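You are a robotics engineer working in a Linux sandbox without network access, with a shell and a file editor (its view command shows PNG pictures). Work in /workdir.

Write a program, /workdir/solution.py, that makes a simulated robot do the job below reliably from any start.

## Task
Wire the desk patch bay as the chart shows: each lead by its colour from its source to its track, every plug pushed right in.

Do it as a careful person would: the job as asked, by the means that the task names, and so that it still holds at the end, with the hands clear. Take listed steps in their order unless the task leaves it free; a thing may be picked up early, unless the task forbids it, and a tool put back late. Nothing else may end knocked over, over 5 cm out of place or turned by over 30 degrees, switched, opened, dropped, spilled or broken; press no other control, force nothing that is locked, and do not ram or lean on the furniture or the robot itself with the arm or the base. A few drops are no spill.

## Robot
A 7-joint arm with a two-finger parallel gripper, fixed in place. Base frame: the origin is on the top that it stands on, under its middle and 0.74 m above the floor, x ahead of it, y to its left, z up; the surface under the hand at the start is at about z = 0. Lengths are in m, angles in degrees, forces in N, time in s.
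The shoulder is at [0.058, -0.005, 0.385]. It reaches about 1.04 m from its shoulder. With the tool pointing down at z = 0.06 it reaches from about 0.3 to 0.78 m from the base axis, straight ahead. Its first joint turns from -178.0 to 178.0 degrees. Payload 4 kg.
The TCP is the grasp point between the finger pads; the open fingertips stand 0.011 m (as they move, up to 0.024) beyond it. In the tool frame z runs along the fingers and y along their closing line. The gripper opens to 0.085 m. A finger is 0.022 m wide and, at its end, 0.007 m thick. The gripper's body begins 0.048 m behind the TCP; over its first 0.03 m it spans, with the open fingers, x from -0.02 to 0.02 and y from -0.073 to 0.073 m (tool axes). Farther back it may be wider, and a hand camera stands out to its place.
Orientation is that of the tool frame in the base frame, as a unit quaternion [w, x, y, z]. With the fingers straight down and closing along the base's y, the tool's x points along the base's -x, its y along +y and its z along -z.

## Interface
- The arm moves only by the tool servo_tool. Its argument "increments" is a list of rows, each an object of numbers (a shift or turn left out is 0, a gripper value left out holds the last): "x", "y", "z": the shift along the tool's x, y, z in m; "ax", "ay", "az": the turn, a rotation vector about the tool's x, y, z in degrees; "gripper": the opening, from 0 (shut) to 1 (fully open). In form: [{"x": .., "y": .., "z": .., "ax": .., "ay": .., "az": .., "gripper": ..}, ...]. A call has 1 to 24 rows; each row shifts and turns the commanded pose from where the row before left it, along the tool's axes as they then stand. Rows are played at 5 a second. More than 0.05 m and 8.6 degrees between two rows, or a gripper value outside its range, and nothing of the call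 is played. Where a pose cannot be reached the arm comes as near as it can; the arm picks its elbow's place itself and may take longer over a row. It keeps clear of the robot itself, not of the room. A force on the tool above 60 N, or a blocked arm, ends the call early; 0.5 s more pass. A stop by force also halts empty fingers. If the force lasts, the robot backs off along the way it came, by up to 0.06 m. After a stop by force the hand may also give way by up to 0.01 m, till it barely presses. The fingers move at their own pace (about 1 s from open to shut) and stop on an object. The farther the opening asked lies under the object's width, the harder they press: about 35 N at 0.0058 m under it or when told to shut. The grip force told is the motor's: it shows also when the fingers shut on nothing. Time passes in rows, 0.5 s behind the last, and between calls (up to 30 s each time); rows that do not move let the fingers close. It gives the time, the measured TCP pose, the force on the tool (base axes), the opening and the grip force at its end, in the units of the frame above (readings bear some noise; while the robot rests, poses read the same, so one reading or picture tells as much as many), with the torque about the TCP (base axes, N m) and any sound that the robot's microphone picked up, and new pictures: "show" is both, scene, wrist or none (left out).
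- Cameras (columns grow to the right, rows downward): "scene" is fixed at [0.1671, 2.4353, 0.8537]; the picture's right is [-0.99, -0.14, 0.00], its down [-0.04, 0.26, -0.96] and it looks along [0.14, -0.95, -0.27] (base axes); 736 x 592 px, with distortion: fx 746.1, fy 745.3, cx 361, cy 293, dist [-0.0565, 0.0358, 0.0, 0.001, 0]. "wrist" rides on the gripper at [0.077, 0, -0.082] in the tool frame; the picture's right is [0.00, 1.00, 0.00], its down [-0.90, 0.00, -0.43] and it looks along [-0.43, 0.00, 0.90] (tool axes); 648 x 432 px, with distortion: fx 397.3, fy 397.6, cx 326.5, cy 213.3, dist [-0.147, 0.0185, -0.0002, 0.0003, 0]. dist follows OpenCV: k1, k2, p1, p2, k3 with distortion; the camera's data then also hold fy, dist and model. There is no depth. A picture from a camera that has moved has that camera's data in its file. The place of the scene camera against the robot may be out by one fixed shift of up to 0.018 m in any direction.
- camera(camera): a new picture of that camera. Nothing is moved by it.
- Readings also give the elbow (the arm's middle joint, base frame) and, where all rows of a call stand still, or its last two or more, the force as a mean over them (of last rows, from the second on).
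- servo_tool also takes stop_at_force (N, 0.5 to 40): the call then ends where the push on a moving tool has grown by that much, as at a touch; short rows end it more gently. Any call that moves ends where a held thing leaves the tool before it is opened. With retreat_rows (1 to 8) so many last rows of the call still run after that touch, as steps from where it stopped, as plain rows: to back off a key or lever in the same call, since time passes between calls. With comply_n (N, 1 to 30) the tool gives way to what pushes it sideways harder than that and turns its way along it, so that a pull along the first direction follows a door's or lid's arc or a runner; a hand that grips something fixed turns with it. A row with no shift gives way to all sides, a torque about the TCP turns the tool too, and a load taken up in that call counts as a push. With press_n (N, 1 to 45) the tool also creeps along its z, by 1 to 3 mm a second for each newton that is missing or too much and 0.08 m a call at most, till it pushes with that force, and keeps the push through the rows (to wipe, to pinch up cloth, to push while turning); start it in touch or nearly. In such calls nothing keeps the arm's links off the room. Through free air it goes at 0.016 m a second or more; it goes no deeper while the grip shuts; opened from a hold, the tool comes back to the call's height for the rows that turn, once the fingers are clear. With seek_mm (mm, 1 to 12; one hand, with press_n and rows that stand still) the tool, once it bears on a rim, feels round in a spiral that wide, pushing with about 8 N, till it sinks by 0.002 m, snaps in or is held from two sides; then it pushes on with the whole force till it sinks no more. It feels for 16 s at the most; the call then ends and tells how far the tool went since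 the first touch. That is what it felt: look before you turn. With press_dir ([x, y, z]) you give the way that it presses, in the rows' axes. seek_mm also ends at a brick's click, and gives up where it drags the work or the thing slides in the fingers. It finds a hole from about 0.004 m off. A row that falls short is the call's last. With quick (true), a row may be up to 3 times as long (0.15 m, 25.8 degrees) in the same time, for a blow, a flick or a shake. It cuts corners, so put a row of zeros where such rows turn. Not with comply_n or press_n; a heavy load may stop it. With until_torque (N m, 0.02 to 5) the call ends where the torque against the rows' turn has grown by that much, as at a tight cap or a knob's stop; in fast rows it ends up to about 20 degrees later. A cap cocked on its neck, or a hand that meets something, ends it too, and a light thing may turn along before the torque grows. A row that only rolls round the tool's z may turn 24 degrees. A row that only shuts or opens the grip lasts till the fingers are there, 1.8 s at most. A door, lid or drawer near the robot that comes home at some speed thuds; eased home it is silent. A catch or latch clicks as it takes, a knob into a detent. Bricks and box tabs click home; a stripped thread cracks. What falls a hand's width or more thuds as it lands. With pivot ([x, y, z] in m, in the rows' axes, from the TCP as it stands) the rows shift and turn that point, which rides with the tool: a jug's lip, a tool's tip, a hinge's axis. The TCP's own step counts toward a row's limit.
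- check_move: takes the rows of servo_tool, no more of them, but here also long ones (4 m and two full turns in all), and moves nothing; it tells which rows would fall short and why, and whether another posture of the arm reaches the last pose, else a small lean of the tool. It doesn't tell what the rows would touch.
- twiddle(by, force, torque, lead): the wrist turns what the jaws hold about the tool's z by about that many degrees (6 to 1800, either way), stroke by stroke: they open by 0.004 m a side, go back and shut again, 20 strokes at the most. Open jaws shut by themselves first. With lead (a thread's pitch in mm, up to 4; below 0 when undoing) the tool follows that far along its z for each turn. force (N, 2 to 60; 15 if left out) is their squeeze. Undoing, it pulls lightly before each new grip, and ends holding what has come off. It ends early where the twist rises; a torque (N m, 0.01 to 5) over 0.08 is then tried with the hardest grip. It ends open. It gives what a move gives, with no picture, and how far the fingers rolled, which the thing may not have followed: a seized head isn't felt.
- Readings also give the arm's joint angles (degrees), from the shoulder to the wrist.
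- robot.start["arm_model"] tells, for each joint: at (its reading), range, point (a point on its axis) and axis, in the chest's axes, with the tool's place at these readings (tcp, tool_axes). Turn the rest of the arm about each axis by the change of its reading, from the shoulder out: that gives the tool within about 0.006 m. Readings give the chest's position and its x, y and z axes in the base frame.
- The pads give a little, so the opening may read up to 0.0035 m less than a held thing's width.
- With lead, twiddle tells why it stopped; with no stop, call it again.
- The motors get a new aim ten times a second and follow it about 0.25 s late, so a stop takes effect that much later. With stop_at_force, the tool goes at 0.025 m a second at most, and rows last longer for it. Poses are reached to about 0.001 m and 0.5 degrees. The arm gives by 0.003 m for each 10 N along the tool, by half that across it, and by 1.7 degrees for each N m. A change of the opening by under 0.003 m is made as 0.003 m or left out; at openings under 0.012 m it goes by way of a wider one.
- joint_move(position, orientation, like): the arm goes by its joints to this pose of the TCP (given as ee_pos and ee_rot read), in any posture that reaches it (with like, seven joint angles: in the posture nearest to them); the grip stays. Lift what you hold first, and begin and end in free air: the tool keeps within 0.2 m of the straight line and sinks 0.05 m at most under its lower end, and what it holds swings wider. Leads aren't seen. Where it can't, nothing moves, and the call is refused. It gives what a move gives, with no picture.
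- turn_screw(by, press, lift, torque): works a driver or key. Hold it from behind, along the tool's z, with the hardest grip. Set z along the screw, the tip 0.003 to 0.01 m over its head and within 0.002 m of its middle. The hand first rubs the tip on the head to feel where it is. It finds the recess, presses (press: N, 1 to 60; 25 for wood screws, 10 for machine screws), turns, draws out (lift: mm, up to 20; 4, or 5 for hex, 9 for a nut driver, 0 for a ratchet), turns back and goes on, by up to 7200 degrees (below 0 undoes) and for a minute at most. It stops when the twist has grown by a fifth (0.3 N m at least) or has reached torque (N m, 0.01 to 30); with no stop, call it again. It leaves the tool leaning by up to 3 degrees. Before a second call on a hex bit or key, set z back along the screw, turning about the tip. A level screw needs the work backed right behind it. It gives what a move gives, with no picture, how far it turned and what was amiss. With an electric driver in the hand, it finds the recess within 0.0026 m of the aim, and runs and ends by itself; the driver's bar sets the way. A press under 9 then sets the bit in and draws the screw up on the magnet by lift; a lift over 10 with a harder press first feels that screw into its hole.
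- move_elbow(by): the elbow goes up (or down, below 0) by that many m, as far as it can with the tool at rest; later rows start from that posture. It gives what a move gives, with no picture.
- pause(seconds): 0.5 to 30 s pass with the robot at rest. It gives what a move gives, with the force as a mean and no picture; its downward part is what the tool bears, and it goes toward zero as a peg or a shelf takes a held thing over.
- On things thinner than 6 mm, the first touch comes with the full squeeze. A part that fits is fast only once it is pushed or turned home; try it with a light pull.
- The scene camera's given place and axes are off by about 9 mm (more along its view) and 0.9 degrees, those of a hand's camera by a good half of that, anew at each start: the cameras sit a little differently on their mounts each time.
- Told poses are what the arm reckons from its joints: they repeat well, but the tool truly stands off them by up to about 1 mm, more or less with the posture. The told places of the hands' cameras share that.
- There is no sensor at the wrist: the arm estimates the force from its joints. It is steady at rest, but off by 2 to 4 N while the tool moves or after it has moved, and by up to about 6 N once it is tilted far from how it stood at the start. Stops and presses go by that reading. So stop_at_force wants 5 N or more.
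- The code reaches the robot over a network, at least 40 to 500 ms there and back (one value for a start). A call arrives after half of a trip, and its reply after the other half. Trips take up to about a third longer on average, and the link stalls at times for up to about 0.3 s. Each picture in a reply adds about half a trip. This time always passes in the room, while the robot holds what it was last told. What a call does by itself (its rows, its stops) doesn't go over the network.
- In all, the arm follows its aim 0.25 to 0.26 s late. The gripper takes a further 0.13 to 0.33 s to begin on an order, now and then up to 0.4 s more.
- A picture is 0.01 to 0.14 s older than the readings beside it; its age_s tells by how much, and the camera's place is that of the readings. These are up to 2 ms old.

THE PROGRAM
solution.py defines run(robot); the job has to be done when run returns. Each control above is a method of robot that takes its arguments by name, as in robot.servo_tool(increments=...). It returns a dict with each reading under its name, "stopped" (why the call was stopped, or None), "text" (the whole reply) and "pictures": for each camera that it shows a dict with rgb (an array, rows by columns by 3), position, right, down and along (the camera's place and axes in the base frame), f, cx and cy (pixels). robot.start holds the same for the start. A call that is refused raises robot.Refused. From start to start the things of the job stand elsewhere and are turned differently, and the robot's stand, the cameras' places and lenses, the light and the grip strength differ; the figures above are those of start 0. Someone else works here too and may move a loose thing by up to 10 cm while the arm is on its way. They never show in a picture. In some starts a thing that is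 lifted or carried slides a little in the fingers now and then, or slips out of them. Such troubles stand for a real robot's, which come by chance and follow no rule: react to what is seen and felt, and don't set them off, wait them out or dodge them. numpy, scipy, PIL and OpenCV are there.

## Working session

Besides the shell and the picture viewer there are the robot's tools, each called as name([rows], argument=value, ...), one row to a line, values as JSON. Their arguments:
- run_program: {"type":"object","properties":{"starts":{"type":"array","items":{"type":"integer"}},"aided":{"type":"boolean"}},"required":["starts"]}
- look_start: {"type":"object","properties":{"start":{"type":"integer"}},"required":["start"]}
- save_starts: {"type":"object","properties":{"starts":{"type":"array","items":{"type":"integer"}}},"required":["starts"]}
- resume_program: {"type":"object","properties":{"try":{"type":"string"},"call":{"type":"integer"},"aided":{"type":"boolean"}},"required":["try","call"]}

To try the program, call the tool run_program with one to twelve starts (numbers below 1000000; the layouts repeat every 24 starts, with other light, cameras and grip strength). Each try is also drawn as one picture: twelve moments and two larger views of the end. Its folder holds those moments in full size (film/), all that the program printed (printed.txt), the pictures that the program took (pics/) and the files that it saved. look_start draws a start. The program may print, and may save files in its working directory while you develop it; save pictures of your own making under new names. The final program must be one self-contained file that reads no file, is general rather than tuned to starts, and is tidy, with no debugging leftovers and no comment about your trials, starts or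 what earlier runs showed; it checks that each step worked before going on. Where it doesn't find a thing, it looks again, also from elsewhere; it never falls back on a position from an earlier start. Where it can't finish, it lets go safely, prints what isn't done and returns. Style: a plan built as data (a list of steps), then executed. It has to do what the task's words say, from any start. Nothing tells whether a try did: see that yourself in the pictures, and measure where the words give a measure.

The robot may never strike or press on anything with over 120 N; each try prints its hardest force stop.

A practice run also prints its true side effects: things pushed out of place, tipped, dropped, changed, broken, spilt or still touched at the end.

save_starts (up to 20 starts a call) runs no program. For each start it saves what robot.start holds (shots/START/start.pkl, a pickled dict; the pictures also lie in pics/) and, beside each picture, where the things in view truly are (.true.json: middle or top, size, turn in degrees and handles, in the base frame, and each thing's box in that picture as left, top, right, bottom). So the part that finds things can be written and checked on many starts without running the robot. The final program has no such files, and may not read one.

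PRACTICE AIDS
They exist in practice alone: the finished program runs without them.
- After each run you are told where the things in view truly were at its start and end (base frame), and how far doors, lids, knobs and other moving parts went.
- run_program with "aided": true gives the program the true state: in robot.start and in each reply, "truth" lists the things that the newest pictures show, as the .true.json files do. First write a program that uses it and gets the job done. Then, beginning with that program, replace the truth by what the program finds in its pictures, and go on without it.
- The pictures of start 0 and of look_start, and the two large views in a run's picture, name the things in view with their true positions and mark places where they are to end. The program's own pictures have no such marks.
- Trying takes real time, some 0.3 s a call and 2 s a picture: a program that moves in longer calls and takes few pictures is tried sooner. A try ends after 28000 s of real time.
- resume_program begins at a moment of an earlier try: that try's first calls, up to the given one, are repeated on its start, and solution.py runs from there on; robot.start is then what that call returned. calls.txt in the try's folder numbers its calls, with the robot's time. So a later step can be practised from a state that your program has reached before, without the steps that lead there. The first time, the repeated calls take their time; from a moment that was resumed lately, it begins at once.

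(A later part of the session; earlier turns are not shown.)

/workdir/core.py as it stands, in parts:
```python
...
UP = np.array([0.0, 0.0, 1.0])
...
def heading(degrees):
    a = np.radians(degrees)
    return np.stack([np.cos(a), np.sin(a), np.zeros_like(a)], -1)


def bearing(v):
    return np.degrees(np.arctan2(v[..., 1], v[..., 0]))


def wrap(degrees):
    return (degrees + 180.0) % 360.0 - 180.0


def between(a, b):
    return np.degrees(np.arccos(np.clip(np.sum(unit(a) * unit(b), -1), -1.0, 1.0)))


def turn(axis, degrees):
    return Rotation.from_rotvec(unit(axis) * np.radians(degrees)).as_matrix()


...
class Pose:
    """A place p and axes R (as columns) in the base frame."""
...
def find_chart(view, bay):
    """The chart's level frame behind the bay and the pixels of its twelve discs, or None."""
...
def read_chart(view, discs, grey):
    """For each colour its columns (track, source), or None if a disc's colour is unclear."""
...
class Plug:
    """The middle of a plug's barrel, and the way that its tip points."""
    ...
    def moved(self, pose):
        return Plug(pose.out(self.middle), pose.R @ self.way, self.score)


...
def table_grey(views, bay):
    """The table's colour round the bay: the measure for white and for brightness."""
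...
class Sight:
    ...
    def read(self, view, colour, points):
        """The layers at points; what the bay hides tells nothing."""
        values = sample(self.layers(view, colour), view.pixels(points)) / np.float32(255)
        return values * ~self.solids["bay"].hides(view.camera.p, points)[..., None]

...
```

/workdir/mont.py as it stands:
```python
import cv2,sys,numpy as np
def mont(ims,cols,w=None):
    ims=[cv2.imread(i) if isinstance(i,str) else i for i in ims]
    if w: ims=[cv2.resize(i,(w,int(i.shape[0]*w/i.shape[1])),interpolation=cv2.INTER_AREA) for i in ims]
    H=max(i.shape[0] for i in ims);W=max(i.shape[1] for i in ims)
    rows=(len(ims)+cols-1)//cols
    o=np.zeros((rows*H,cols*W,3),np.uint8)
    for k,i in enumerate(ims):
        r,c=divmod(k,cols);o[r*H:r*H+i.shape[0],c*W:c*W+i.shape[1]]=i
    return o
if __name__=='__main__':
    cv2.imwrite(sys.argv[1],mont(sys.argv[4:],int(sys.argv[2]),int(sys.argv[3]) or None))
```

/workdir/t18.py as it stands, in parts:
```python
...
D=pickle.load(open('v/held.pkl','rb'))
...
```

```bash
cd /workdir && cat src/e_sight.py && sed -n 1,40p src/c_bay.py
```

```text
# ---------------------------------------------------------------- plugs and cables in pictures

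# Distances along a plug, from the middle of its barrel toward its tip.
TIP, BARREL, BOOT = 0.0485, 0.0145, -0.0245
PLUG_RADIUS, SHAFT_RADIUS, CABLE_RADIUS = 0.0065, 0.0032, 0.0025
SHAFT = 0.03
# The rims of a plug: how far along, how wide, and the degrees of it that show to either side.
RIMS = [(BOOT, 0.0028, 35), (-BARREL, PLUG_RADIUS, 60), (BARREL, PLUG_RADIUS, 60),
        (TIP - SHAFT, PLUG_RADIUS, 60), (TIP - 0.001, 0.0027, 35)]
# Points round the barrel of a plug that is home, from its socket's mouth.
STANDING = np.array([heading(degrees) * PLUG_RADIUS + UP * z
                     for degrees in range(0, 360, 45) for z in (0.0, TIP + BARREL - SHAFT)])


class Plug:
    """The middle of a plug's barrel, and the way that its tip points."""

    def __init__(self, middle, way, score=1.0):
        self.middle, self.way, self.score = np.asarray(middle, float), unit(way), score

    def at(self, along):
        return self.middle + np.multiply.outer(along, self.way)

    def moved(self, pose):
        return Plug(pose.out(self.middle), pose.R @ self.way, self.score)


def ramp(x, low, high):
    return np.clip((x - low) / (high - low), 0.0, 1.0)


def table_grey(views, bay):
    """The table's colour round the bay: the measure for white and for brightness."""
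    grid = level_grid(bay, np.arange(-0.4, 0.4, 0.01), np.arange(-0.2, 0.15, 0.01), -BAY_HEIGHT)
    rgb = np.concatenate([sample(view.rgb, view.pixels(grid))[view.lens.holds(view.pixels(grid))]
                          for view in views])
    value = rgb.max(1)
    return np.median(rgb[value > 0.6 * np.percentile(value, 75)], 0).astype(np.float32)


class Sight:
    """Finds plugs and cables by their colour in any number of views."""

    # Spots of a plug's outline, as (along, across).
    INSIDE = list(itertools.product((-0.012, -0.006, 0.0, 0.006, 0.0125), (-0.005, 0.0, 0.005)))
    BESIDE = list(itertools.product((-0.01, 0.0, 0.01), (-0.0083, 0.0083)))
    AHEAD = [(0.0175, -0.003), (0.0175, 0.003), (0.027, -0.005), (0.027, 0.005)]
    ON_BOOT = [(-0.018, -0.0015), (-0.018, 0.0015), (-0.021, 0.0)]
    ON_CABLE = list(itertools.product((-0.029, -0.036), (-0.0025, 0.0, 0.0025)))
    SPOTS = np.array(INSIDE + BESIDE + AHEAD + ON_BOOT + ON_CABLE)
    PARTS = np.cumsum([len(INSIDE), len(BESIDE), len(AHEAD), len(ON_BOOT)])

    def __init__(self, bay, room, grey):
        self.bay, self.solids, self.pegs, self.grey = bay, room.solids, room.pegs, grey
        self.random = np.random.default_rng(0)
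        rise = np.linspace(-1, 1, 160)
        self.ways = heading(np.arange(160) * 137.5) * np.sqrt(1 - rise ** 2)[:, None] + np.outer(rise, UP)

    def shadow(self, view, things):
        """A mask of the pixels that these convex sets of points cover."""
        mask = np.zeros(view.grey.shape, np.uint8)
        for points in things:
            pixels = view.pixels(points)
            pixels = pixels[pixels[:, 0] > -1e3]
            if len(pixels) > 2:
                cv2.fillConvexPoly(mask, cv2.convexHull(np.int32(pixels)), 1)
        return cv2.dilate(mask, np.ones((5, 5), np.uint8))

    def layers(self, view, colour):
        """By pixel, as bytes: how well it has the colour, how dark it is, whether it tells anything."""
        if colour not in view.layers:
            rgb = cv2.GaussianBlur(view.rgb, (0, 0), 0.6) / self.grey
            hue, strength, value = cv2.split(cv2.cvtColor(rgb, cv2.COLOR_RGB2HSV))
            plain = np.float32((strength < 0.2) & (value > 0.5) & (value < 1.45))
            lighter = (value * (cv2.blur(plain, (71, 71)) + 0.02)
                       / (cv2.blur(plain * value, (71, 71)) + 0.02))
            hidden = [self.solids["chart"].edges(0.03)]
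            if colour in HUES:
                tint = (ramp(np.abs(wrap(hue - HUES[colour])), *((14, 8) if HUES[colour] < 90 else (40, 25)))
                        * ramp(strength, *((0.25, 0.65) if HUES[colour] < 90 else (0.18, 0.5))) * ramp(value, 0.04, 0.1))
            elif colour == "white":
                tint = ramp(lighter, 1.1, 1.45) * ramp(strength, 0.35, 0.25)
                hidden += [Box((-0.15, y, 0), (0.15, y + 0.016, 0), self.bay).edges(0.03)
                           for y in (-0.062, 0.046)]
                hidden += list(self.bay.out(SOCKETS.reshape(-1, 1, 3) + RING * heading(np.arange(0.0, 360.0, 45.0))))
            else:
                tint = (ramp(lighter, 1.35, 1.25) * ramp(strength, 0.25, 0.18)
                        * ramp(value, 0.25, 0.4))
            hidden += [view.tool.out(box.edges(0.012)) for box in hand_boxes(view.gap)[:8]]
            hidden += [peg[0] + STANDING for peg in self.pegs.values()]
            valid = 255 - 255 * self.shadow(view, hidden)
            layers = np.dstack([tint, ramp(lighter, 0.75, 0.45), np.ones_like(tint)])
            view.layers[colour] = np.uint8(layers * valid[..., None])
        return view.layers[colour]

    def read(self, view, colour, points):
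        """The layers at points; what the bay hides tells nothing."""
        values = sample(self.layers(view, colour), view.pixels(points)) / np.float32(255)
        return values * ~self.solids["bay"].hides(view.camera.p, points)[..., None]

    def scores(self, views, colour, middles, ways):
        """How well plugs at these places and ways match the views, from 0 to about 1."""
        total, weight = 0.0, 0.15
        for view in views:
            across = np.cross(ways, unit(middles - view.camera.p))
            side_on = ramp(np.linalg.norm(across, axis=1), 0.3, 0.75)
            points = (middles[:, None] + self.SPOTS[:, :1] * ways[:, None]
                      + self.SPOTS[:, 1:] * unit(across)[:, None])
            values = sample(self.layers(view, colour), view.pixels(points)) / np.float32(255)
            inside, beside, ahead, boot, cable = np.split(values, self.PARTS, 1)
            seen = inside[..., 2].mean(1) * ~self.solids["bay"].hides(view.camera.p, middles)
            barrel = inside[..., 0].sum(1) / np.maximum(inside[..., 2].sum(1), 1.0)
            ends = (boot[..., 1].mean(1) + cable[..., 0].reshape(-1, 2, 3).max(2).mean(1)
                    + 1 - ahead[..., 0].mean(1) - boot[..., 0].mean(1)) / 3
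            match = (barrel * (1 - 0.8 * beside[..., 0].mean(1))
                     * (side_on * (0.2 + 0.8 * ends) + (1 - side_on) * 0.6))
            total, weight = total + seen * match, weight + seen
        return total / weight

    def ground(self, points):
        return BAY_HEIGHT * (self.solids["bay"].distance(flat(points) + UP * 0.01) < 0)

    def refine(self, views, colour, plug, lying=False):
        """The best match near a plug, free in space or touching the table."""
        middle, way = plug.middle, plug.way
        for spread in 0.003 * 0.7 ** np.arange(7):
            middles = middle + self.random.normal(0, spread, (250, 3))
            ways = unit(way + self.random.normal(0, spread * 60, (250, 3)))
            if lying:
                ways[:, 2] = np.clip(ways[:, 2], -0.16, 0.0)
                middles[:, 2] = PLUG_RADIUS - ways[:, 2] * (TIP - SHAFT)
            scores = self.scores(views, colour, middles, unit(ways))
            best = np.argsort(-scores)[:20]
            middle, way = middles[best].mean(0), unit(ways[best].mean(0))
        return Plug(middle, way, scores[best].mean())

    def settle(self, views, colour, plug):
        """A refined plug, taken to lie on the table unless the views say otherwise."""
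        free = self.refine(views, colour, plug)
        if free.middle[2] > 0.03 or abs(free.way[2]) > 0.7:
            return free
        lying = self.refine(views, colour, free, lying=True)
        return lying if lying.score > free.score - 0.04 else free

    def shows(self, view, colour, plug):
        return self.scores([view], colour, plug.middle[None], plug.way[None])[0] > 0.33

    def seeds(self, views, colour):
        """Places in space where the colour is as thick as a barrel."""
        heights = np.arange(PLUG_RADIUS, 0.2, 0.004)
        ball = np.concatenate([np.eye(3), -np.eye(3)]) * 0.004
        seeds = []
        for view in views:
            depth = cv2.distanceTransform(np.uint8(self.layers(view, colour)[..., 0] > 127), cv2.DIST_L2, 5)
            depth = cv2.GaussianBlur(depth, (0, 0), 1.5)
            peaks = np.argwhere((depth > 1.2) & (depth == ndimage.maximum_filter(depth, 9)))
            for row, column in peaks:
                places = view.on_level([column, row], heights[:, None])
                radius = depth[row, column] * view.camera.into(places)[:, 2] / view.lens.focal[0]
                places = places[(radius > 0.0033) & (radius < 0.009)]
                if len(places):
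                    values = sum(self.read(other, colour, places[:, None] + ball).mean(1) for other in views)
                    fill = values[:, 0] / (values[:, 2] + 0.15) - places[:, 2] / 2
                    seeds.append((fill.max(), places[fill.argmax()]))
        kept = []
        for fill, place in sorted(seeds, key=lambda seed: -seed[0]):
            if fill > 0.35 and all(np.linalg.norm(place - other) > 0.007 for other in kept):
                kept.append(place)
        return kept[:40]

    def plugs(self, views, colour, wanted=lambda place: True):
        """The plugs of a colour, the best match first."""
        guesses = []
        for seed in filter(wanted, self.seeds(views, colour)):
            ways = np.repeat(self.ways, 5, 0)
            middles = seed + ways * np.tile(np.linspace(-0.008, 0.008, 5), len(self.ways))[:, None]
            scores = self.scores(views, colour, middles, ways)
            for along in (TIP, BOOT):
                ends = middles + ways * along
                scores -= 20 * np.maximum(self.ground(ends) - 0.004 - ends[:, 2], 0)
            guesses.append(Plug(middles[scores.argmax()], ways[scores.argmax()], scores.max()))
        found = []
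        for guess in sorted(guesses, key=lambda plug: -plug.score)[:8]:
            if all(np.linalg.norm(guess.middle - plug.middle) > 0.012 for plug in found):
                found.append(self.settle(views, colour, guess))
        found = [plug for plug in found if plug.score > 0.42 and wanted(plug.middle)]
        return sorted(found, key=lambda plug: -plug.score)[:2]

    def bare(self, views, points, but=()):
        """Whether the bare table, or one of the leads `but`, shows at points in the latest view."""
        bare = np.zeros(points.shape[:-1], bool)
        for view in views:
            values = self.read(view, "table", points)
            free = values[..., 0] > 0.5
            for colour in but:
                free |= ndimage.maximum_filter(self.read(view, colour, points)[..., 0], 5) > 0.4
            bare = np.where(values[..., 2] > 0.99, free, bare)
        return bare

    def cable(self, views, colour):
        """Points of a lead above and round the bay, where most of the views agree."""
        found = [np.zeros((0, 3))]
        for view in views:
            rows, columns = np.nonzero(self.layers(view, colour)[::2, ::2, 0] > 180)
            if len(rows):
                rays = unit(view.rays(2.0 * np.column_stack([columns, rows])))
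                points = (view.camera.p + rays * np.arange(0.1, 0.6, 0.003)[:, None, None]).reshape(-1, 3)
                inside = Box((-0.33, -0.25, -BAY_HEIGHT), (0.33, 0.22, 0.22), self.bay).distance(points) < 0
                found.append(points[inside & (self.solids["bay"].distance(points) > 0)])
        points = np.concatenate(found)
        if len(points):
            values = np.array([self.read(view, colour, points) for view in views])
            agree = np.sum(values[..., 0] > 0.4, 0)
            points = points[(agree >= 3) & (agree >= np.sum(values[..., 2] > 0.5, 0) - 1)]
        _, first, counts = np.unique(np.floor(points / 0.008), axis=0, return_index=True, return_counts=True)
        return points[first[counts > 2]]

    def pieces(self, views, colour, plugs):
        """Pieces of a cable that lie on the table, as plugs; the score is best at its middle."""
        ticks = np.arange(-0.27, 0.27, 0.0015)
        grid = level_grid(level_frame(flat(plugs[0].middle), 0.0), ticks, ticks, CABLE_RADIUS)
        values = np.array([self.read(view, colour, grid) for view in views])
        seen = values[..., 2] > 0.99
        mask = np.all((values[..., 0] > 0.4) | ~seen, 0) & seen.any(0)
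        for plug in plugs:
            mask &= Box((-0.012, -0.012, BOOT), (0.012, 0.012, TIP + 0.01),
                        Pose(plug.middle, axes(plug.way, UP + 0.01))).distance(grid) > 0
        parts = ndimage.label(ndimage.maximum_filter(mask, 7))[0]
        tails = np.min([np.linalg.norm(grid - plug.at(BOOT - 0.012), axis=2) for plug in plugs], 0) < 0.015
        points = grid[mask & np.isin(parts, parts[tails])]
        if not len(points):
            return []
        tree, pieces = cKDTree(points), []
        for point in points:
            near = points[tree.query_ball_point(point, 0.013)]
            reach = min(np.linalg.norm(point - plug.at(BOOT)) for plug in plugs)
            if len(near) < 25 or reach < 0.025 or any(np.linalg.norm(point - q.middle) < 0.012 for q in pieces):
                continue
            _, spread, ways = np.linalg.svd(near - near.mean(0), full_matrices=False)
            if spread[1] < 0.33 * spread[0] and 0.4 < len(near) / 58 < 1.5:
                pieces.append(Plug(near.mean(0), ways[0], min(reach / 0.12, 1.0)))
        return pieces


def plug_edges(eye, middles, ways):
    """Points on the edges across plugs and along them, as seen from eye; both by plug and edge."""
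    middles, ways = middles[:, None, None], ways[:, None, None]
    across = unit(np.cross(ways, middles - eye))
    along, radius, arc = np.transpose(RIMS)[..., None, None]
    angles = np.radians(arc) * np.linspace(-1, 1, 7)[:, None]
    rims = middles + ways * along + radius * (np.cross(ways, across) * np.cos(angles) + across * np.sin(angles))
    along = np.repeat([np.linspace(0.009, 0.018, 7), np.linspace(0.022, 0.044, 7)], 2, 0)[..., None]
    offsets = np.outer([PLUG_RADIUS, SHAFT_RADIUS], [1, -1]).reshape(4, 1, 1)
    return rims, middles + ways * along + across * offsets


def edge_match(view, middles, ways):
    """By plug: how sharply the picture changes at each of its rims, and at each of its sides."""
    if "slopes" not in view.layers:
        image = cv2.GaussianBlur(np.log(view.rgb + 12), (0, 0), 0.8)
        slopes = [np.linalg.norm(np.gradient(image, axis=k), axis=2) for k in (0, 1)]
        view.layers["slopes"] = [np.float32(slope / (slope + 0.12)) for slope in slopes]
    return [sample(slope, view.pixels(points)).mean(2)
            for slope, points in zip(view.layers["slopes"], plug_edges(view.camera.p, middles, ways))]


def in_hand(view, held, doubt):
    """The plug between the pads, in the tool's frame; doubt tells how far it may be from held."""
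    frame = np.array([held.way, np.cross(held.way, [0.0, 1.0, 0.0]), [0.0, 1.0, 0.0]])
    usual = np.array([0.003, 0.002, 0.001, 0.07, 0.03]) * doubt

    def plugs(v):
        return held.middle + v[:, :3] @ frame, unit(held.way + v[:, 3:] @ frame[1:])

    def scores(v):
        middles, ways = plugs(v)
        rims, sides = edge_match(view, view.tool.out(middles), ways @ view.tool.R.T)
        return rims.sum(1) + sides.sum(1) / 2 - np.log1p((v / usual) ** 2).sum(1) / 20

    best = np.array(list(itertools.product(np.arange(-0.02, 0.02, 0.0004), np.arange(-0.008, 0.0081, 0.002),
                                           [0.0], np.arange(-0.4, 0.41, 0.04), [0.0])))
    random = np.random.default_rng(0)
    for spread in 0.75 ** np.arange(10):
        best = best[np.argsort(-scores(best))[:40]]
        steps = random.normal(0, spread, (600, 5)) * [0.0003, 0.001, 0.0003, 0.02, 0.01]
        best = np.concatenate([best, np.repeat(best, 15, 0) + steps])
    best = best[[scores(best).argmax()]]
    return Plug(*(part[0] for part in plugs(best)), scores(best)[0])


def stands_proud(view, mouth):
    """How far the plug between the fingers stands out of its socket, by a picture from the side."""
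    shifts = level_grid(Pose(mouth, axes(np.cross(UP, view.tool.R[:, 1]), UP)),
                        np.arange(-0.003, SHAFT, 0.0002), np.arange(-0.002, 0.0021, 0.0005)).reshape(-1, 3)
    rims, sides = edge_match(view, shifts + UP * (TIP - SHAFT), np.tile(-UP, (len(shifts), 1)))
    return shifts[np.argmax(rims[:, :4].sum(1) + sides[:, :2].sum(1) / 2), 2] - mouth[2]

# ---------------------------------------------------------------- the patch bay

BAY_HEIGHT = 0.045
PITCH = 0.048
ROW_GAP = 0.064
RING = 0.0097
TRACK, SOURCE = 0, 1
SOCKETS = np.array([[((column - 2.5) * PITCH, (row - 0.5) * ROW_GAP, 0.0) for column in range(6)]
                    for row in (TRACK, SOURCE)])


def level_frame(origin, degrees):
    return Pose(origin, axes(UP, heading(degrees)))


def find_rings(view):
    """Places where a bright ring on a dark ground lies at the bay's height."""
    below = view.on_level(view.lens.centre, BAY_HEIGHT)
    ticks = np.arange(-0.5, 0.5, 0.0015)
    grid = level_grid(level_frame(below, 0.0), ticks, ticks)
    shade = np.log(sample(view.grey, view.pixels(grid)) + 10)

    def around(radius):
        return np.array([ndimage.shift(shade, offset[:2] * radius / 0.0015, order=1, mode="nearest")
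                         for offset in heading(np.arange(0.0, 360.0, 30.0))])

    score = np.sort(around(0.0065), 0)[1] - np.sort(around(0.0125), 0)[-4]
    score = cv2.GaussianBlur(score, (0, 0), 0.8)
    return grid[(score > 0.3) & (score == ndimage.maximum_filter(score, 11))]


def find_bay(view):
    """The bay's frame if the picture shows its sockets (it may be turned end for end), or None."""
    rings = find_rings(view)
    model = SOCKETS.reshape(-1, 3)
    best, most = None, 7
    for a, b in itertools.combinations(rings, 2):
        columns = round(np.linalg.norm(b - a) / PITCH)
        if not 2 <= columns <= 5 or abs(np.linalg.norm(b - a) / columns / PITCH - 1) > 0.06:
```

```bash
cd /workdir && cat trace.py ev.sh lg.sh dev.py ed.py t16.py t17.py t18.py; ls; ls tries | tail -20
```

```text
# ---- development tracing
import pickle,time,traceback,functools
LOG=open('log.txt','w')
np.set_printoptions(precision=4,suppress=True,linewidth=170)
STATE={'t':0,'calls':0,'truth':[]}
def log(*a): print('%6.1f #%d'%(STATE['t'],STATE['calls']),*a,file=LOG,flush=True)
VIEWS=[]
def short(x):
    if isinstance(x,Plug): return 'Plug(%s %s %.2f)'%(np.round(x.middle,4),np.round(x.way,2),x.score)
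    if isinstance(x,Grip): return 'Grip(%s a%d%s c%.1f %s)'%('cable' if x.radius<.004 else '',x.angle,'f'*x.flip,x.cost,short(x.plug))
    if isinstance(x,Pose): return 'Pose(%s z%s)'%(np.round(x.p,3),np.round(x.R[:,2],2))
    if isinstance(x,View): return 'V%d'%x.number
    if isinstance(x,(list,tuple)): return '['+', '.join(short(y) for y in x[:3])+(' ..%d'%len(x) if len(x)>3 else '')+']'
    if isinstance(x,np.ndarray): return str(np.round(x,3))
    if isinstance(x,float): return '%.4g'%x
    return str(x)[:80]
def hook(cls,name,after=None,before=True):
    f=getattr(cls,name)
    @functools.wraps(f)
    def g(self,*a,**k):
        if before: log('>',name,*map(short,a),k or '')
        t=time.process_time()
        try: r=f(self,*a,**k)
        except Halted as e:
            if not hasattr(e,'told'):
                e.told=1;log('!',name,e);dump()
            raise
        if after: after(self,r,a,time.process_time()-t)
        return r
    setattr(cls,name,g)
def pdir(t):
    s=np.sin(np.radians(t['tilt']));return heading(np.float64(t['yaw']-90))*s-UP*np.cos(np.radians(t['tilt']))
def err(p,colour):
    T=[t for t in STATE['truth'] if t['name']==colour+' plug']
    if not T: return ''
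    t=min(T,key=lambda t:np.linalg.norm(p.at(.012)-t['centre']))
    return 'err %s tilt %d/%d'%(np.round((p.at(.012)-t['centre'])*1000,1),between(p.way,-UP),t['tilt'])
def dump():
    j=STATE.get('job')
    if not j or not j.planner: return
    h=j.holding
    pickle.dump(dict(pose=(j.arm.pose.p,j.arm.pose.R),gap=j.arm.gap,angles=j.arm.angles,pegs=j.room.pegs,cords=j.room.cords,taken=j.planner.taken,fan=j.planner.fan,nviews=len(VIEWS),wiring=j.wiring,
        holding=h and (h[0],h[1].held.middle,h[1].held.way)),open('state%d.pkl'%STATE['calls'],'wb'))
_init=Job.__init__
def __init(s,r): _init(s,r);STATE['job']=s
Job.__init__=__init
class Spy:
    def __init__(s,r): s.r=r;s.Refused=r.Refused;s.start=r.start
    def __getattr__(s,n):
        f=getattr(s.r,n)
        def g(**k):
            STATE['calls']+=1
            r=f(**k)
            STATE['t']=r.get('time_s',STATE['t']);STATE['reply']=r
            if r.get('truth'): STATE['truth']=r['truth']
            if r.get('stopped'): log('STOP',r['stopped'][:70],r['ee_pos'],r['wrist_force'])
            if r.get('sound'): log('SOUND',r['sound'])
            if n=='check_move' and 'every row is in reach' not in r['text']: log('check:',r['text'][:110].replace('\n',' '))
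            if n=='joint_move': log('joint_move',r['joint angles'])
            return r
        return g
def _look(self,v,a,t): v.number=len(VIEWS);VIEWS.append(dict(told=(v.told.p,v.told.R),tool=(v.tool.p,v.tool.R),gap=v.gap,png=cv2.imencode('.png',v.image)[1].tobytes()));log('view',len(VIEWS)-1,np.round(v.camera.p,2))
hook(Arm,'look',_look,False)
for n in ('first_end','second_end','fetch','take','insert','find_the_bay','read_the_chart','survey_the_table','put_down','straighten'): hook(Job,n)
hook(Job,'measure_the_bay',lambda s,r,a,t:log('bay',s.bay.p,bearing(s.bay.R[:,0]),s.arm.lens.mount.p,s.wiring))
hook(Job,'press',lambda s,r,a,t:log('pressed',a,s.arm.pose.p,s.arm.force,s.arm.gap),False)
hook(Job,'checked',lambda s,r,a,t:log('checked',short(r.plug),err(r.plug,a[0]) if r.radius>.004 else ''),False)
hook(Sight,'plugs',lambda s,r,a,t:log('plugs',a[1],[short(p)+err(p,a[1]) for p in r]),False)
HELD=[]
def _held(s,r,a,t):
    c=s.holding[0];w=r.moved(s.arm.pose);log('in hand',short(r),s.arm.gap,err(w,c))
    HELD.append((len(VIEWS)-1,c,r.middle,r.way,[t for t in STATE['truth'] if t['name']==c+' plug']))
hook(Job,'measure_held',_held,False)
hook(Job,'find',lambda s,r,a,t:log('found',a[0],[(s.bay.into(p.middle).round(3).tolist(),round(float(wrap(bearing(p.way)-bearing(-s.bay.R[:,1]))))) for p in r[0]]),False)
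_sp=stands_proud
def stands_proud(v,m):
    r=_sp(v,m);T=[t for t in STATE['truth'] if t['name'].endswith('plug') and np.linalg.norm(flat(t['centre']-m))<.01]
    log('proud %.1f'%(r*1000),[t['centre'][2] for t in T]);return r
hook(Planner,'to_second',lambda s,r,a,t:log('to second',[(round(float(x[0]),1),x[1].angle,round(wrap(bearing(x[2])-bearing(s.bay.R[:,0])))) for x in r],'%.1fs'%t),False)
hook(Room,'travel',lambda s,r,a,t:r or log('travel failed',short(a[0])),False)
hook(Planner,'rests',lambda s,r,a,t:log('rests',[(round(float(c),1),round(wrap(bearing(p.way)-bearing(-s.back)))) for c,p in r],'%.1fs'%t),False)
hook(Planner,'lanes',lambda s,r,a,t:log('lanes',len(r),short(r[:1]),'%.1fs'%t),False)
hook(Planner,'any_grips',lambda s,r,a,t:log('any grips',len(a[1]),short(r),'%.1fs'%t),False)
hook(Sight,'cable',lambda s,r,a,t:CORDS.append((a[1],r,[v.number for v in a[0]])),False)
CORDS=[]
hook(Planner,'spread_fan',lambda s,r,a,t:log('fan',list(map(float,s.fan.values())),'%.1fs'%t),False)
hook(Job,'survey_the_cables',lambda s,r,a,t:dump(),False)
_run=run
def run(robot):
    try: _run(Spy(robot))
    except Exception: log(traceback.format_exc()[-300:])
    finally:
        pickle.dump((CORDS,HELD),open('cords.pkl','wb'))
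        pickle.dump(VIEWS,open('views.pkl','wb'))
#!/bin/bash
# one line per step: failures only
for s in "$@"; do f=$(ls -d runs/*_start$s/log.txt | tail -1); echo == $f
python3 - $f <<'P'
import sys,re
out=[];last=None
for l in open(sys.argv[1]):
    m=re.match(r' *([\d.]+) #(\d+) (.*)',l)
    if not m:
        if 'Error' in l or 'line' in l: out.append('\n'+l.strip()[:150])
        continue
    n,t=m[2],m[3]
    if re.match(r'> (first_end|second_end|mend)',t): w=t.split();out.append('\n#%s %s %s:'%(n,w[1][0:3],w[2]))
    elif re.match(r'> (fetch|straighten|nudge|pull|sweep|clear)',t): out.append(' '+t.split()[1])
    elif t[0]=='!':
        msg=t.split(' ',2)[2][:70]
        out.append(' [#%s %s]'%(n,msg))
    elif t.startswith('STOP') and 'force on the tool changed' in t: out.append(' seek')
    elif t.startswith('STOP') and 'it sank' not in t: out.append(' STOP#%s(%s)'%(n,t.split(':',1)[1][1:30]))
    elif t.startswith('SOUND'): out.append(' '+t[:40])
    elif t.startswith('proud'): out.append(' p'+t.split()[1])
seen=set()
for line in ''.join(out).split('\n'):
    k=re.sub(r'#\d+|red|yellow|green|blue|white|orange','',line)
    if '[' in k and k in seen: continue
    seen.add(k)
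    if line: print(line)
P
done
#!/bin/bash
# usage: lg.sh [start] -> condensed log of the last run of that start
f=$(ls -d runs/*_start${1:-*}/log.txt | tail -1); echo $f
grep -v ' view ' $f | awk '/survey_the_table/{s=1} /first_end/{s=0} !s' | cut -c1-${W:-200}
from core import *
import pickle,glob,os,time
from mont import mont
np.set_printoptions(precision=4,suppress=True,linewidth=170)
def lastrun(k=-1): return sorted(glob.glob('/workdir/runs/*/'))[k]
def startof(d): return int(d.rstrip('/').split('start')[-1].split('_')[0])
def load(d,err=None):
    s=pickle.load(open(f'/workdir/shots/{startof(d)%24}/start.pkl','rb'))
    class R: start=s
    arm=Arm(R);V=[]
    for x in pickle.load(open(d+'views.pkl','rb')):
        v=View.__new__(View);v.lens=arm.lens;v.told=Pose(*x['told']);v.tool=Pose(*x['tool']);v.gap=x['gap'];v.image=x['rgb'] if 'rgb' in x else cv2.imdecode(np.frombuffer(x['png'],np.uint8),1);v.grey=v.rgb.mean(2);v.layers={};V.append(v)
    return arm,V
def tri(vs,px):
    A=np.zeros((3,3));b=np.zeros(3)
    for v,p in zip(vs,px):
        r=unit(v.rays(np.array(p,float)));M=np.eye(3)-np.outer(r,r);A+=M;b+=M@v.camera.p
    return np.linalg.solve(A,b)
def bgr(v): return v.rgb[...,::-1].astype(np.uint8).copy()
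def world(d,first=3):
    """rebuilds calibration, sight, planner from a run's views"""
    arm,V=load(d)
    import re
    L=open(d+'log.txt').read()
    idx=lambda name:int(re.search(r'view (\d+)',L[L.index('> '+name):]).group(1))
    a,b=idx('measure_the_bay'),idx('survey_the_table')
    fr=[f for f in map(find_bay,V[:a]) if f][0]
    fr=facing_front(calibrate(arm.lens,V[:a],fr)[0],V[:a])
    ch=find_chart(V[a-1],fr);grey=table_grey(V[:a],fr)
    fr,n=calibrate(arm.lens,V[a:b],fr)
    room=Room(arm);room.solids.update(chart_solids(ch[0]),**bay_solids(fr))
    sight=Sight(fr,room,grey);room.front=-fr.R[:,1]
    return arm,V,room,sight,Planner(room,sight)
def lastof(s,pre=''): return sorted(glob.glob(f'/workdir/runs/{pre}*_start{s}/'))[-1]
def state(d,n):
    arm,V,room,sight,pl=world(d)
    S=pickle.load(open(d+'state%d.pkl'%n,'rb'))
    arm.pose=Pose(*S['pose']);arm.gap=S['gap'];arm.angles=S['angles'];room.pegs.update(S['pegs']);pl.fan=S.get('fan');room.cords=S['cords'];pl.taken=S['taken']
    return arm,V[:S['nviews']],room,sight,pl,S
def sub(f,a,b,n=1):
    f='/workdir/src/'+f;s=open(f).read();assert a in s,(f,a);open(f,'w').write(s.replace(a,b,n))
def span(f,a,b,new):
    f='/workdir/src/'+f;s=open(f).read();i=s.index(a);j=s.index(b,i) if b else len(s);open(f,'w').write(s[:i]+new+s[j:])
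from dev import *
import sys
def surveys(d):
    C,H=pickle.load(open(d+'cords.pkl','rb'))
    return list(dict.fromkeys(tuple(vs) for c,p,vs in C if vs))
def topview(V,vs,bay,w=320,z=-0.02):
    c=bay.out((0,-0.08,0))
    g=level_grid(bay,np.linspace(-0.28,0.28,w),np.linspace(0.12,-0.32,int(w*44/56)),z)
    v=max((V[i] for i in vs),key=lambda v:v.lens.holds(v.pixels(g)).mean()-between(v.camera.p-c,UP)/100)
    return sample(v.image,v.pixels(g))[...,::-1].copy()
if __name__=='__main__':
  ims=[]
  for s in map(int,sys.argv[2:]):
    d=lastof(s,sys.argv[1]);arm,V,room,sight,pl=world(d)
    S=surveys(d)[:6];S=S[:2]+S[-2:] if len(S)>3 else (S*4)[:4]
    for vs in S:
        im=topview(V,vs,pl.bay);cv2.putText(im,'%d v%d'%(s,vs[0]),(5,15),0,.5,(255,255,255),1);ims.append(im)
    del V
  cv2.imwrite('v/a.png',mont(ims,4))
from dev import *
import sys
def pdir(t):
    s=np.sin(np.radians(t['tilt']));return heading(np.float64(t['yaw']-90))*s-UP*np.cos(np.radians(t['tilt']))
DATA=[]
for d in sorted(glob.glob('runs/%s_*/'%sys.argv[1])):
    try: arm,V,room,sight,pl=world(d)
    except Exception as e: print(d,e);continue
    C,H=pickle.load(open(d+'cords.pkl','rb'))
    for i,c,m,w,T in H:
        v=V[i];p=Plug(m,w).moved(v.tool)
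        T=[t for t in T if np.linalg.norm(p.at(.012)-t['centre'])<.012]
        if not T: continue
        t=T[0];e=(p.at(.012)-t['centre'])@v.tool.R
        fr=np.array([w,np.cross(w,[0,1,0]),[0,1,0]])
        side=v.tool.R@fr[1]
        tilt=between(p.way,-UP)
        DATA.append((d,i,c,m,w,t,v.tool.p,v.tool.R,v.camera.p,v.camera.R,v.image,arm.lens))
        print(d[9:-1],i,c[0],'ang %d'%np.degrees(np.arctan2(w[0],w[2])),'tilt %d/%d'%(tilt,t['tilt']),(fr@e*1000).round(1),end=' ;; ' if len(DATA)%2 else '\n')
pickle.dump(DATA,open('v/held.pkl','wb'))
from dev import *
D=pickle.load(open('v/held.pkl','rb'))
def mk(x):
    d,i,c,m,w,t,tp,tR,cp,cR,img,lens=x
    v=View.__new__(View);v.lens=lens;v.tool=Pose(tp,tR);v.told=Pose(cp,cR)@lens.error.inverse();v.image=img;v.layers={};v.grey=v.rgb.mean(2)
    return v
if __name__=='__main__':
  ims=[]
  for x in D:
    if (x[0][9:-1],x[1]) in (('start0',44),('start0',45),('start0',46),('start7',41),('start7',42),('start2',84),('start2',85),('start0',169)):
        v=mk(x);p=Plug(x[3],x[4]).moved(v.tool);r,s=plug_edges(v.camera.p,p.middle[None],p.way[None])
        im=cv2.resize(bgr(v)[135:365,285:365],None,fx=4,fy=4,interpolation=cv2.INTER_CUBIC)
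        im=np.uint8(255*(im/255)**.7)
        for q in np.concatenate([r[0][:,[0,3,6]].reshape(-1,3),s[0][:,[0,6]].reshape(-1,3)]): cv2.circle(im,tuple(np.int32((v.pixels(q)+.5-[285,135])*4)),2,(255,0,255),-1)
        ims.append(im[::1])
  cv2.imwrite('v/a.png',cv2.resize(mont(ims,8),None,fx=.6,fy=.6,interpolation=cv2.INTER_AREA))
__pycache__
build.sh
core.py
dev.py
e1.py
e2.py
ed.py
ev.sh
exp0.py
exp1.py
exp2.py
exp3.py
exp4.py
exp5.py
exp6.py
exp7.py
exp8.py
exp_base.py
kin0.py
lg.sh
lib0.py
mont.py
pics
runs
shots
solution.py
src
src_v1
start0
t1.py
t10.py
t11.py
t12.py
t13.py
t14.py
t15.py
t16.py
t17.py
t18.py
t2.py
t3.py
t4.py
t5.py
t6.py
t7.py
t8.py
t9.py
trace.py
vls: cannot access 'tries': No such file or directory
```

View /workdir/start0/pics/000_scene.png

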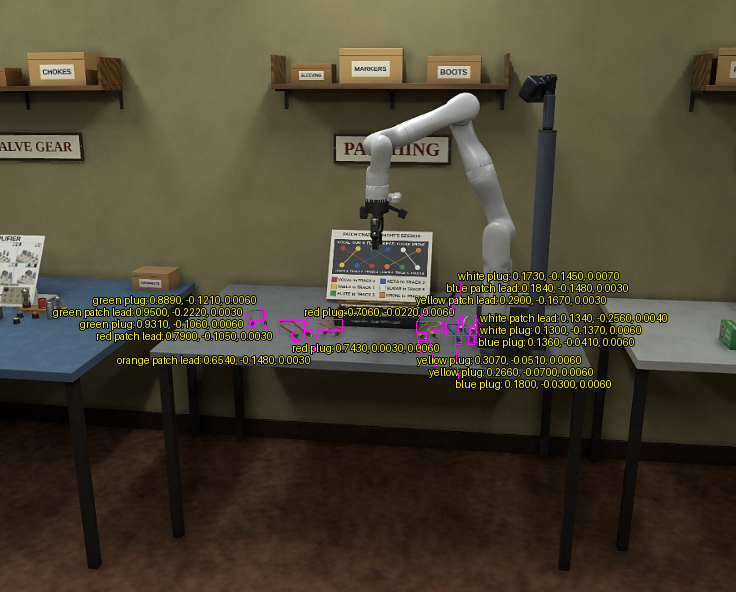

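```bash
cd /workdir && ls runs | tail -12; ls runs/022*start0*/ | head -30; python3 t16.py 022 0 2 7 10; sed -n 95,140p src/c_bay.py; sed -n 1,58p src/d_chart.py | grep -n "def chart_solids" -A12; df -h /workdir | tail -1
```

```text
020_start0
020_start1
021_start0
021_start1
022_start0
022_start1
022_start10
022_start2
022_start4
022_start5
022_start7
022_start8
calls.txt
cords.pkl
film
film.png
log.txt
pics
printed.txt
solution.py
state1017.pkl
state110.pkl
state165.pkl
state234.pkl
state377.pkl
state472.pkl
state489.pkl
state567.pkl
state594.pkl
state633.pkl
state646.pkl
state675.pkl
state742.pkl
state831.pkl
state890.pkl
state913.pkl
state982.pkl
views.pkl
        pixels = np.array([s[2] for s in seen])

        def parts(v):
            return level_frame(v[:3], v[3]), Pose(v[4:7], Rotation.from_rotvec(v[7:]).as_matrix())

        def misfit(v):
            bay, error = parts(v)
            told = np.einsum("ni,nij->nj", bay.out(places) - eyes, turns)
            return np.concatenate([(lens.pixels(error.into(told)) - pixels).ravel(), v[4:7] / 0.02,
                                   v[7:] / 0.03, [(v[2] - BAY_HEIGHT) / 0.002]])

        guess = np.concatenate([frame.p, [bearing(frame.R[:, 0])], np.zeros(6)])
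        fit = least_squares(misfit, least_squares(misfit, guess, x_scale="jac").x, loss="soft_l1",
                            f_scale=0.7, x_scale="jac")
        frame, lens.error = parts(fit.x)
        count = int(np.sum(np.linalg.norm(fit.fun[:-7].reshape(-1, 2), axis=1) < 2))
    return frame, count


def facing_front(frame, views):
    """The frame with the tracks in front. Their label repeats itself from socket to socket."""
    step, repeat = 0.0005, {}
    for side in (-1, 1):
        grid = level_grid(frame, np.arange(-0.14, 0.14, step), side * np.arange(0.047, 0.056, step))
        scores = []
        for view in views:
            pixels = view.pixels(grid)
            if view.lens.holds(pixels).all():
                strip = np.log(sample(view.grey, pixels) + 10)
                strip -= cv2.blur(strip, (31, 1))
                scores.append(max(np.corrcoef(strip[:, :-n].ravel(), strip[:, n:].ravel())[0, 1]
                                  for n in range(int(0.045 / step), int(0.051 / step))))
        repeat[side] = np.mean(scores) if scores else 0.0
    return frame if repeat[-1] >= repeat[1] else Pose(frame.p, turn(UP, 180) @ frame.R)



def bay_solids(frame):
    """The bay itself, the wall behind it, and the back of the desk, where other things stand."""
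    return {"bay": Box((-0.153, -0.069, -BAY_HEIGHT), (0.153, 0.069, 0.0), frame),
            "wall": Box((-2.0, 0.42, -1.0), (2.0, 1.0, 2.0), frame),
            "back": Box((-2.0, 0.28, -1.0), (2.0, 1.0, 0.06), frame)}
56:def chart_solids(frame):
57-    return {"chart": Box((-0.21, -0.19, -0.02), (0.21, 0.12, 0.003), frame @ CHART_LEAN),
58-            "easel": Box((-0.16, -0.125, 0.0), (0.16, 0.1, 0.03), frame)}
/dev/vda        252G  3.4G   78G   5% /Traceback (most recent call last):
  File "/workdir/t16.py", line 14, in <module>
    d=lastof(s,sys.argv[1]);arm,V,room,sight,pl=world(d)
                                                ~~~~~^^^
  File "/workdir/dev.py", line 31, in world
    room=Room(arm);room.solids.update(chart_solids(ch[0]),**bay_solids(fr))
                                                   ~~^^^
TypeError: 'NoneType' object is not subscriptable
```

```bash
cd /workdir && python3 - <<'E'
s=open('dev.py').read()
s=s.replace("ch=find_chart(V[a-1],fr);grey","ch=find_chart(V[a-1],fr)\n    if not ch or not read_chart(V[a-1],ch[1],table_grey(V[:a],fr)): fr=Pose(fr.p,turn(UP,180)@fr.R);ch=find_chart(V[a-1],fr);print('flipped',d)\n    grey")
open('dev.py','w').write(s)
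E
python3 t16.py 022 0 2 7 10; grep -n "read_the_chart" -A8 runs/022_start0/log.txt | head -12; cat > t19.py <<'E'
from t18 import *
def pdir(t):
    s=np.sin(np.radians(t['tilt']));return heading(np.float64(t['yaw']-90))*s-UP*np.cos(np.radians(t['tilt']))
for x in D[:40]:
    d,i,c,m,w,t,tp,tR=x[:8]
    p=Plug(m,w).moved(Pose(tp,tR))
    print(d[9:-1],i,c[0],'z %.3f'%tp[2],'tilt %d/%d'%(between(p.way,-UP),t['tilt']),'yaw %d/%d'%(bearing(p.way),wrap(t['yaw']-90)),end=' ;; ')
print(D[0][5])
E
python3 t19.py
```

```text
flipped /workdir/runs/022_start10/
3:   9.4 #5 > read_the_chart 
4-  13.5 #8 view 1 [ 0.31 -0.2   0.51]
5-  17.1 #11 view 2 [ 0.39 -0.34  0.57]
6-  21.2 #14 view 3 [ 0.39 -0.34  0.57]
7-  21.2 #14 > measure_the_bay 
8-  25.3 #17 view 4 [ 0.47 -0.19  0.3 ]
9-  29.7 #20 view 5 [ 0.47 -0.23  0.3 ]
10-  35.6 #23 view 6 [ 0.4  -0.35  0.24]
11-  40.0 #26 view 7 [ 0.4  -0.06  0.24]
start0 32 y z 0.088 tilt 90/90 yaw 117/116 ;; start0 33 y z 0.112 tilt 1/1 yaw 121/141 ;; start0 44 b z 0.085 tilt 88/90 yaw 103/103 ;; start0 45 b z 0.123 tilt 11/5 yaw -166/-161 ;; start0 46 b z 0.118 tilt 2/7 yaw 29/-160 ;; start0 74 r z 0.086 tilt 88/88 yaw -4/-5 ;; start0 75 r z 0.124 tilt 7/5 yaw -99/-99 ;; start0 76 r z 0.122 tilt 1/3 yaw 102/-99 ;; start0 95 g z 0.088 tilt 88/90 yaw 57/59 ;; start0 96 g z 0.118 tilt 2/2 yaw -82/-79 ;; start0 152 y z 0.099 tilt 58/57 yaw -15/143 ;; start0 153 y z 0.116 tilt 1/1 yaw -128/-8 ;; start0 168 g z 0.081 tilt 68/66 yaw 137/-68 ;; start0 169 g z 0.113 tilt 7/2 yaw -133/40 ;; start0 170 g z 0.111 tilt 2/10 yaw -155/40 ;; start0 180 b z 0.089 tilt 57/56 yaw 109/-169 ;; start0 181 b z 0.117 tilt 1/1 yaw -124/-24 ;; start0 182 b z 0.114 tilt 0/3 yaw -123/-24 ;; start1 17 y z 0.088 tilt 90/90 yaw -135/-137 ;; start1 18 y z 0.117 tilt 1/2 yaw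 16/45 ;; start1 37 w z 0.086 tilt 93/90 yaw 26/-154 ;; start1 38 w z 0.119 tilt 1/3 yaw -99/-115 ;; start2 26 y z 0.087 tilt 92/90 yaw -73/-74 ;; start2 27 y z 0.118 tilt 0/2 yaw -6/45 ;; start2 47 w z 0.086 tilt 91/89 yaw 7/-172 ;; start2 48 w z 0.120 tilt 0/2 yaw -153/-125 ;; start2 59 g z 0.088 tilt 90/90 yaw -172/-173 ;; start2 60 g z 0.119 tilt 2/1 yaw 55/55 ;; start2 84 r z 0.088 tilt 90/90 yaw -174/-8 ;; start2 85 r z 0.116 tilt 9/3 yaw 43/-45 ;; start2 86 r z 0.113 tilt 1/6 yaw -152/-44 ;; start2 106 b z 0.086 tilt 92/90 yaw 150/-30 ;; start2 107 b z 0.120 tilt 6/4 yaw 48/-135 ;; start2 108 b z 0.117 tilt 1/3 yaw 30/-134 ;; start4 17 o z 0.088 tilt 89/90 yaw 104/104 ;; start4 18 o z 0.115 tilt 3/3 yaw 70/101 ;; start4 19 o z 0.115 tilt 1/1 yaw -63/101 ;; start4 30 y z 0.089 tilt 91/90 yaw 148/147 ;; start4 31 y z 0.114 tilt 2/1 yaw 167/177 ;; start4 42 b z 0.087 tilt 89/90 yaw 150/150 ;; {'name': 'yellow plug', 'centre': [0.307, -0.051, 0.067], 'size': [0.013, 0.013, 0.073], 'yaw': -154.0, 'tilt': 90, 'foot_top_z': [0.06, 0.073]}
```

View /workdir/v/a.png

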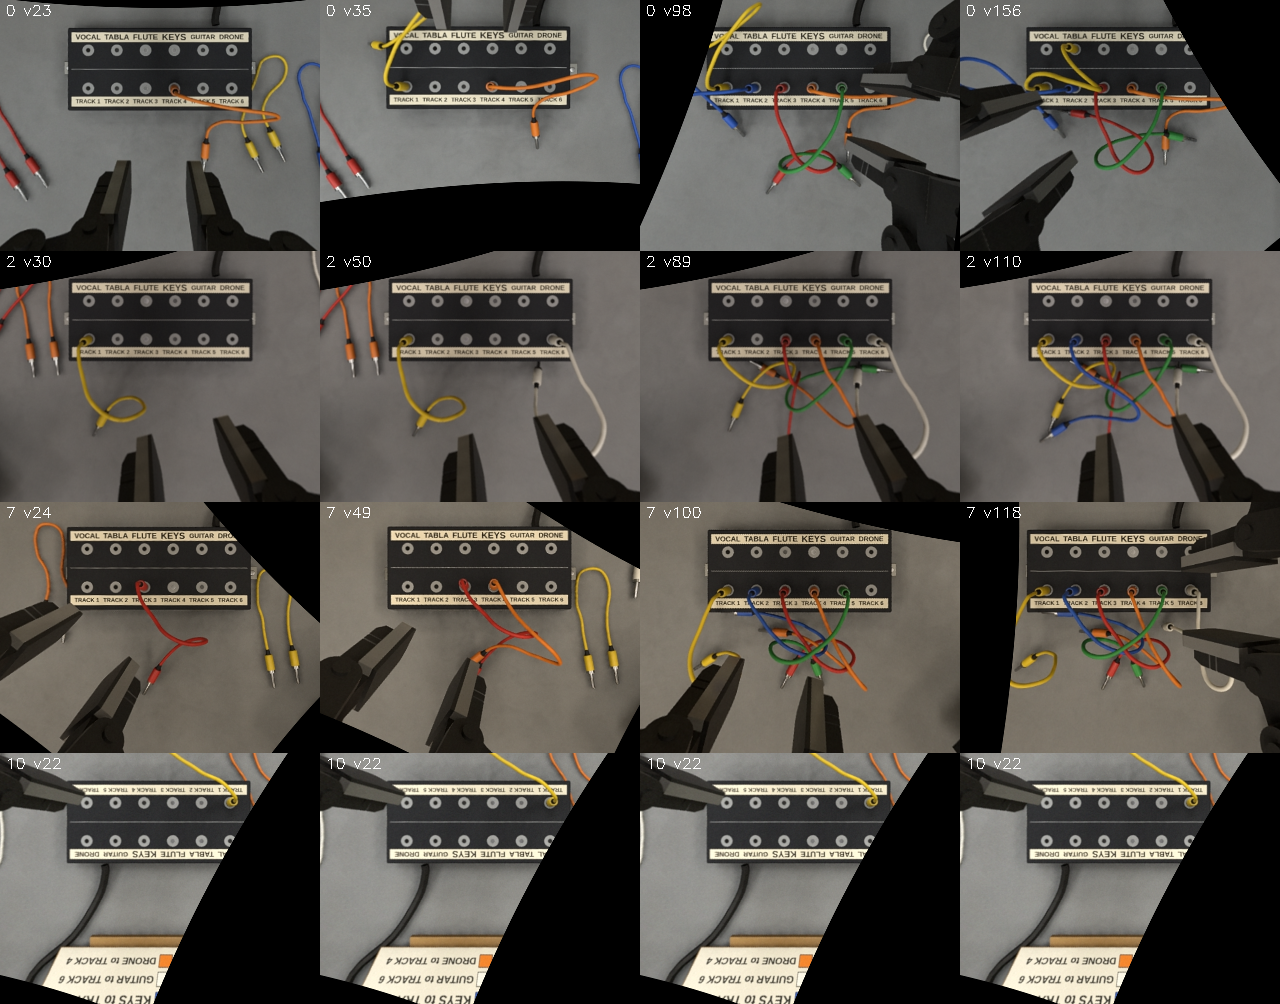

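```bash
cd /workdir && sed -n 1,14p runs/022_start10/log.txt | cut -c1-200; cat src/d_chart.py
```

```text
   0.0 #0 > find_the_bay 
   7.8 #4 view 0 [0.41 0.21 0.62]
   7.8 #4 > read_the_chart 
  11.7 #7 view 1 [0.63 0.18 0.52]
  14.7 #10 view 2 [0.65 0.26 0.59]
  14.7 #10 > measure_the_bay 
  19.6 #13 view 3 [0.55 0.12 0.24]
  24.1 #16 view 4 [0.57 0.32 0.28]
  29.1 #19 view 5 [0.47 0.29 0.3 ]
  37.9 #23 view 6 [0.42 0.17 0.28]
  43.9 #26 view 7 [0.42 0.36 0.28]
  49.0 #29 view 8 [0.47 0.43 0.24]
  49.0 #29 bay [0.4712 0.2606 0.0451] 0.00802762363516547 [ 0.0769 -0.0001 -0.0907] {'red': [2, 0], 'orange': [3, 5], 'yellow': [0, 1], 'green': [4, 2], 'blue': [1, 3], 'white': [5, 4]}
  49.0 #29 > survey_the_table 

# ---------------------------------------------------------------- the chart

HUES = {"red": 2.0, "orange": 24.0, "yellow": 48.0, "green": 126.0, "blue": 223.0}
COLOURS = [*HUES, "white"]
CHART_LEAN = Pose(UP * 0.17, turn((1, 0, 0), 60))
DISCS = CHART_LEAN.out(SOCKETS * [0.062 / PITCH, 0.073 / ROW_GAP, 0.0])


def opened(image, width):
    """The image without the bright things that are narrower than width."""
    shape = cv2.MORPH_ELLIPSE if width < 20 else cv2.MORPH_RECT
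    return cv2.morphologyEx(image, cv2.MORPH_OPEN, cv2.getStructuringElement(shape, (width, width)))


def find_chart(view, bay):
    """The chart's level frame behind the bay and the pixels of its twelve discs, or None."""
    value = cv2.GaussianBlur(view.rgb.max(2), (0, 0), 0.8)
    spots = (opened(value, 9) > 1.4 * opened(value, 31) + 5).astype(np.uint8)
    _, _, stats, centres = cv2.connectedComponentsWithStats(spots)
    centres = centres[stats[:, cv2.CC_STAT_AREA] < 900]
    if len(centres) < 12:
        return None
    tree = cKDTree(centres)
    feet = flat(level_grid(bay, np.arange(-0.25, 0.25, 0.006), np.arange(0.15, 0.5, 0.006)))
    feet, best, least = feet.reshape(-1, 3), None, np.inf
    for yaw in bearing(bay.R[:, 0]) + np.arange(-36.0, 37.0, 3.0):
        pixels = view.pixels(feet[:, None, None] + DISCS @ turn(UP, yaw).T)
        misses = np.minimum(tree.query(pixels, distance_upper_bound=14)[0], 14).mean((1, 2))
        if misses.min() < least:
            best, least = [*feet[misses.argmin()], yaw], misses.min()

    def misfit(v):
        pixels = view.pixels(level_frame(v[:3], v[3]).out(DISCS))
        return (pixels - centres[tree.query(pixels)[1]]).ravel()

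    fit = least_squares(misfit, best, loss="soft_l1", x_scale="jac")
    if np.abs(fit.fun).max() > 5:
        return None
    frame = level_frame(flat(fit.x[:3]), fit.x[3])
    return frame, centres[tree.query(view.pixels(level_frame(fit.x[:3], fit.x[3]).out(DISCS)))[1]]


def read_chart(view, discs, grey):
    """For each colour its columns (track, source), or None if a disc's colour is unclear."""
    rgb = sample(cv2.blur(view.rgb, (3, 3)), discs) / grey
    hue, strength, _ = np.moveaxis(cv2.cvtColor(rgb.astype(np.float32), cv2.COLOR_RGB2HSV), -1, 0)
    costs = np.stack([np.abs(wrap(hue - h)) / 20 + (strength < 0.3) for h in HUES.values()]
                     + [strength / 0.3], 1)
    columns = [linear_sum_assignment(cost)[1] for cost in costs]
    if max(cost[range(6), column].max() for cost, column in zip(costs, columns)) > 1:
        return None
    return dict(zip(COLOURS, np.transpose(columns).tolist()))


def chart_solids(frame):
    return {"chart": Box((-0.21, -0.19, -0.02), (0.21, 0.12, 0.003), frame @ CHART_LEAN),
            "easel": Box((-0.16, -0.125, 0.0), (0.16, 0.1, 0.03), frame)}
```

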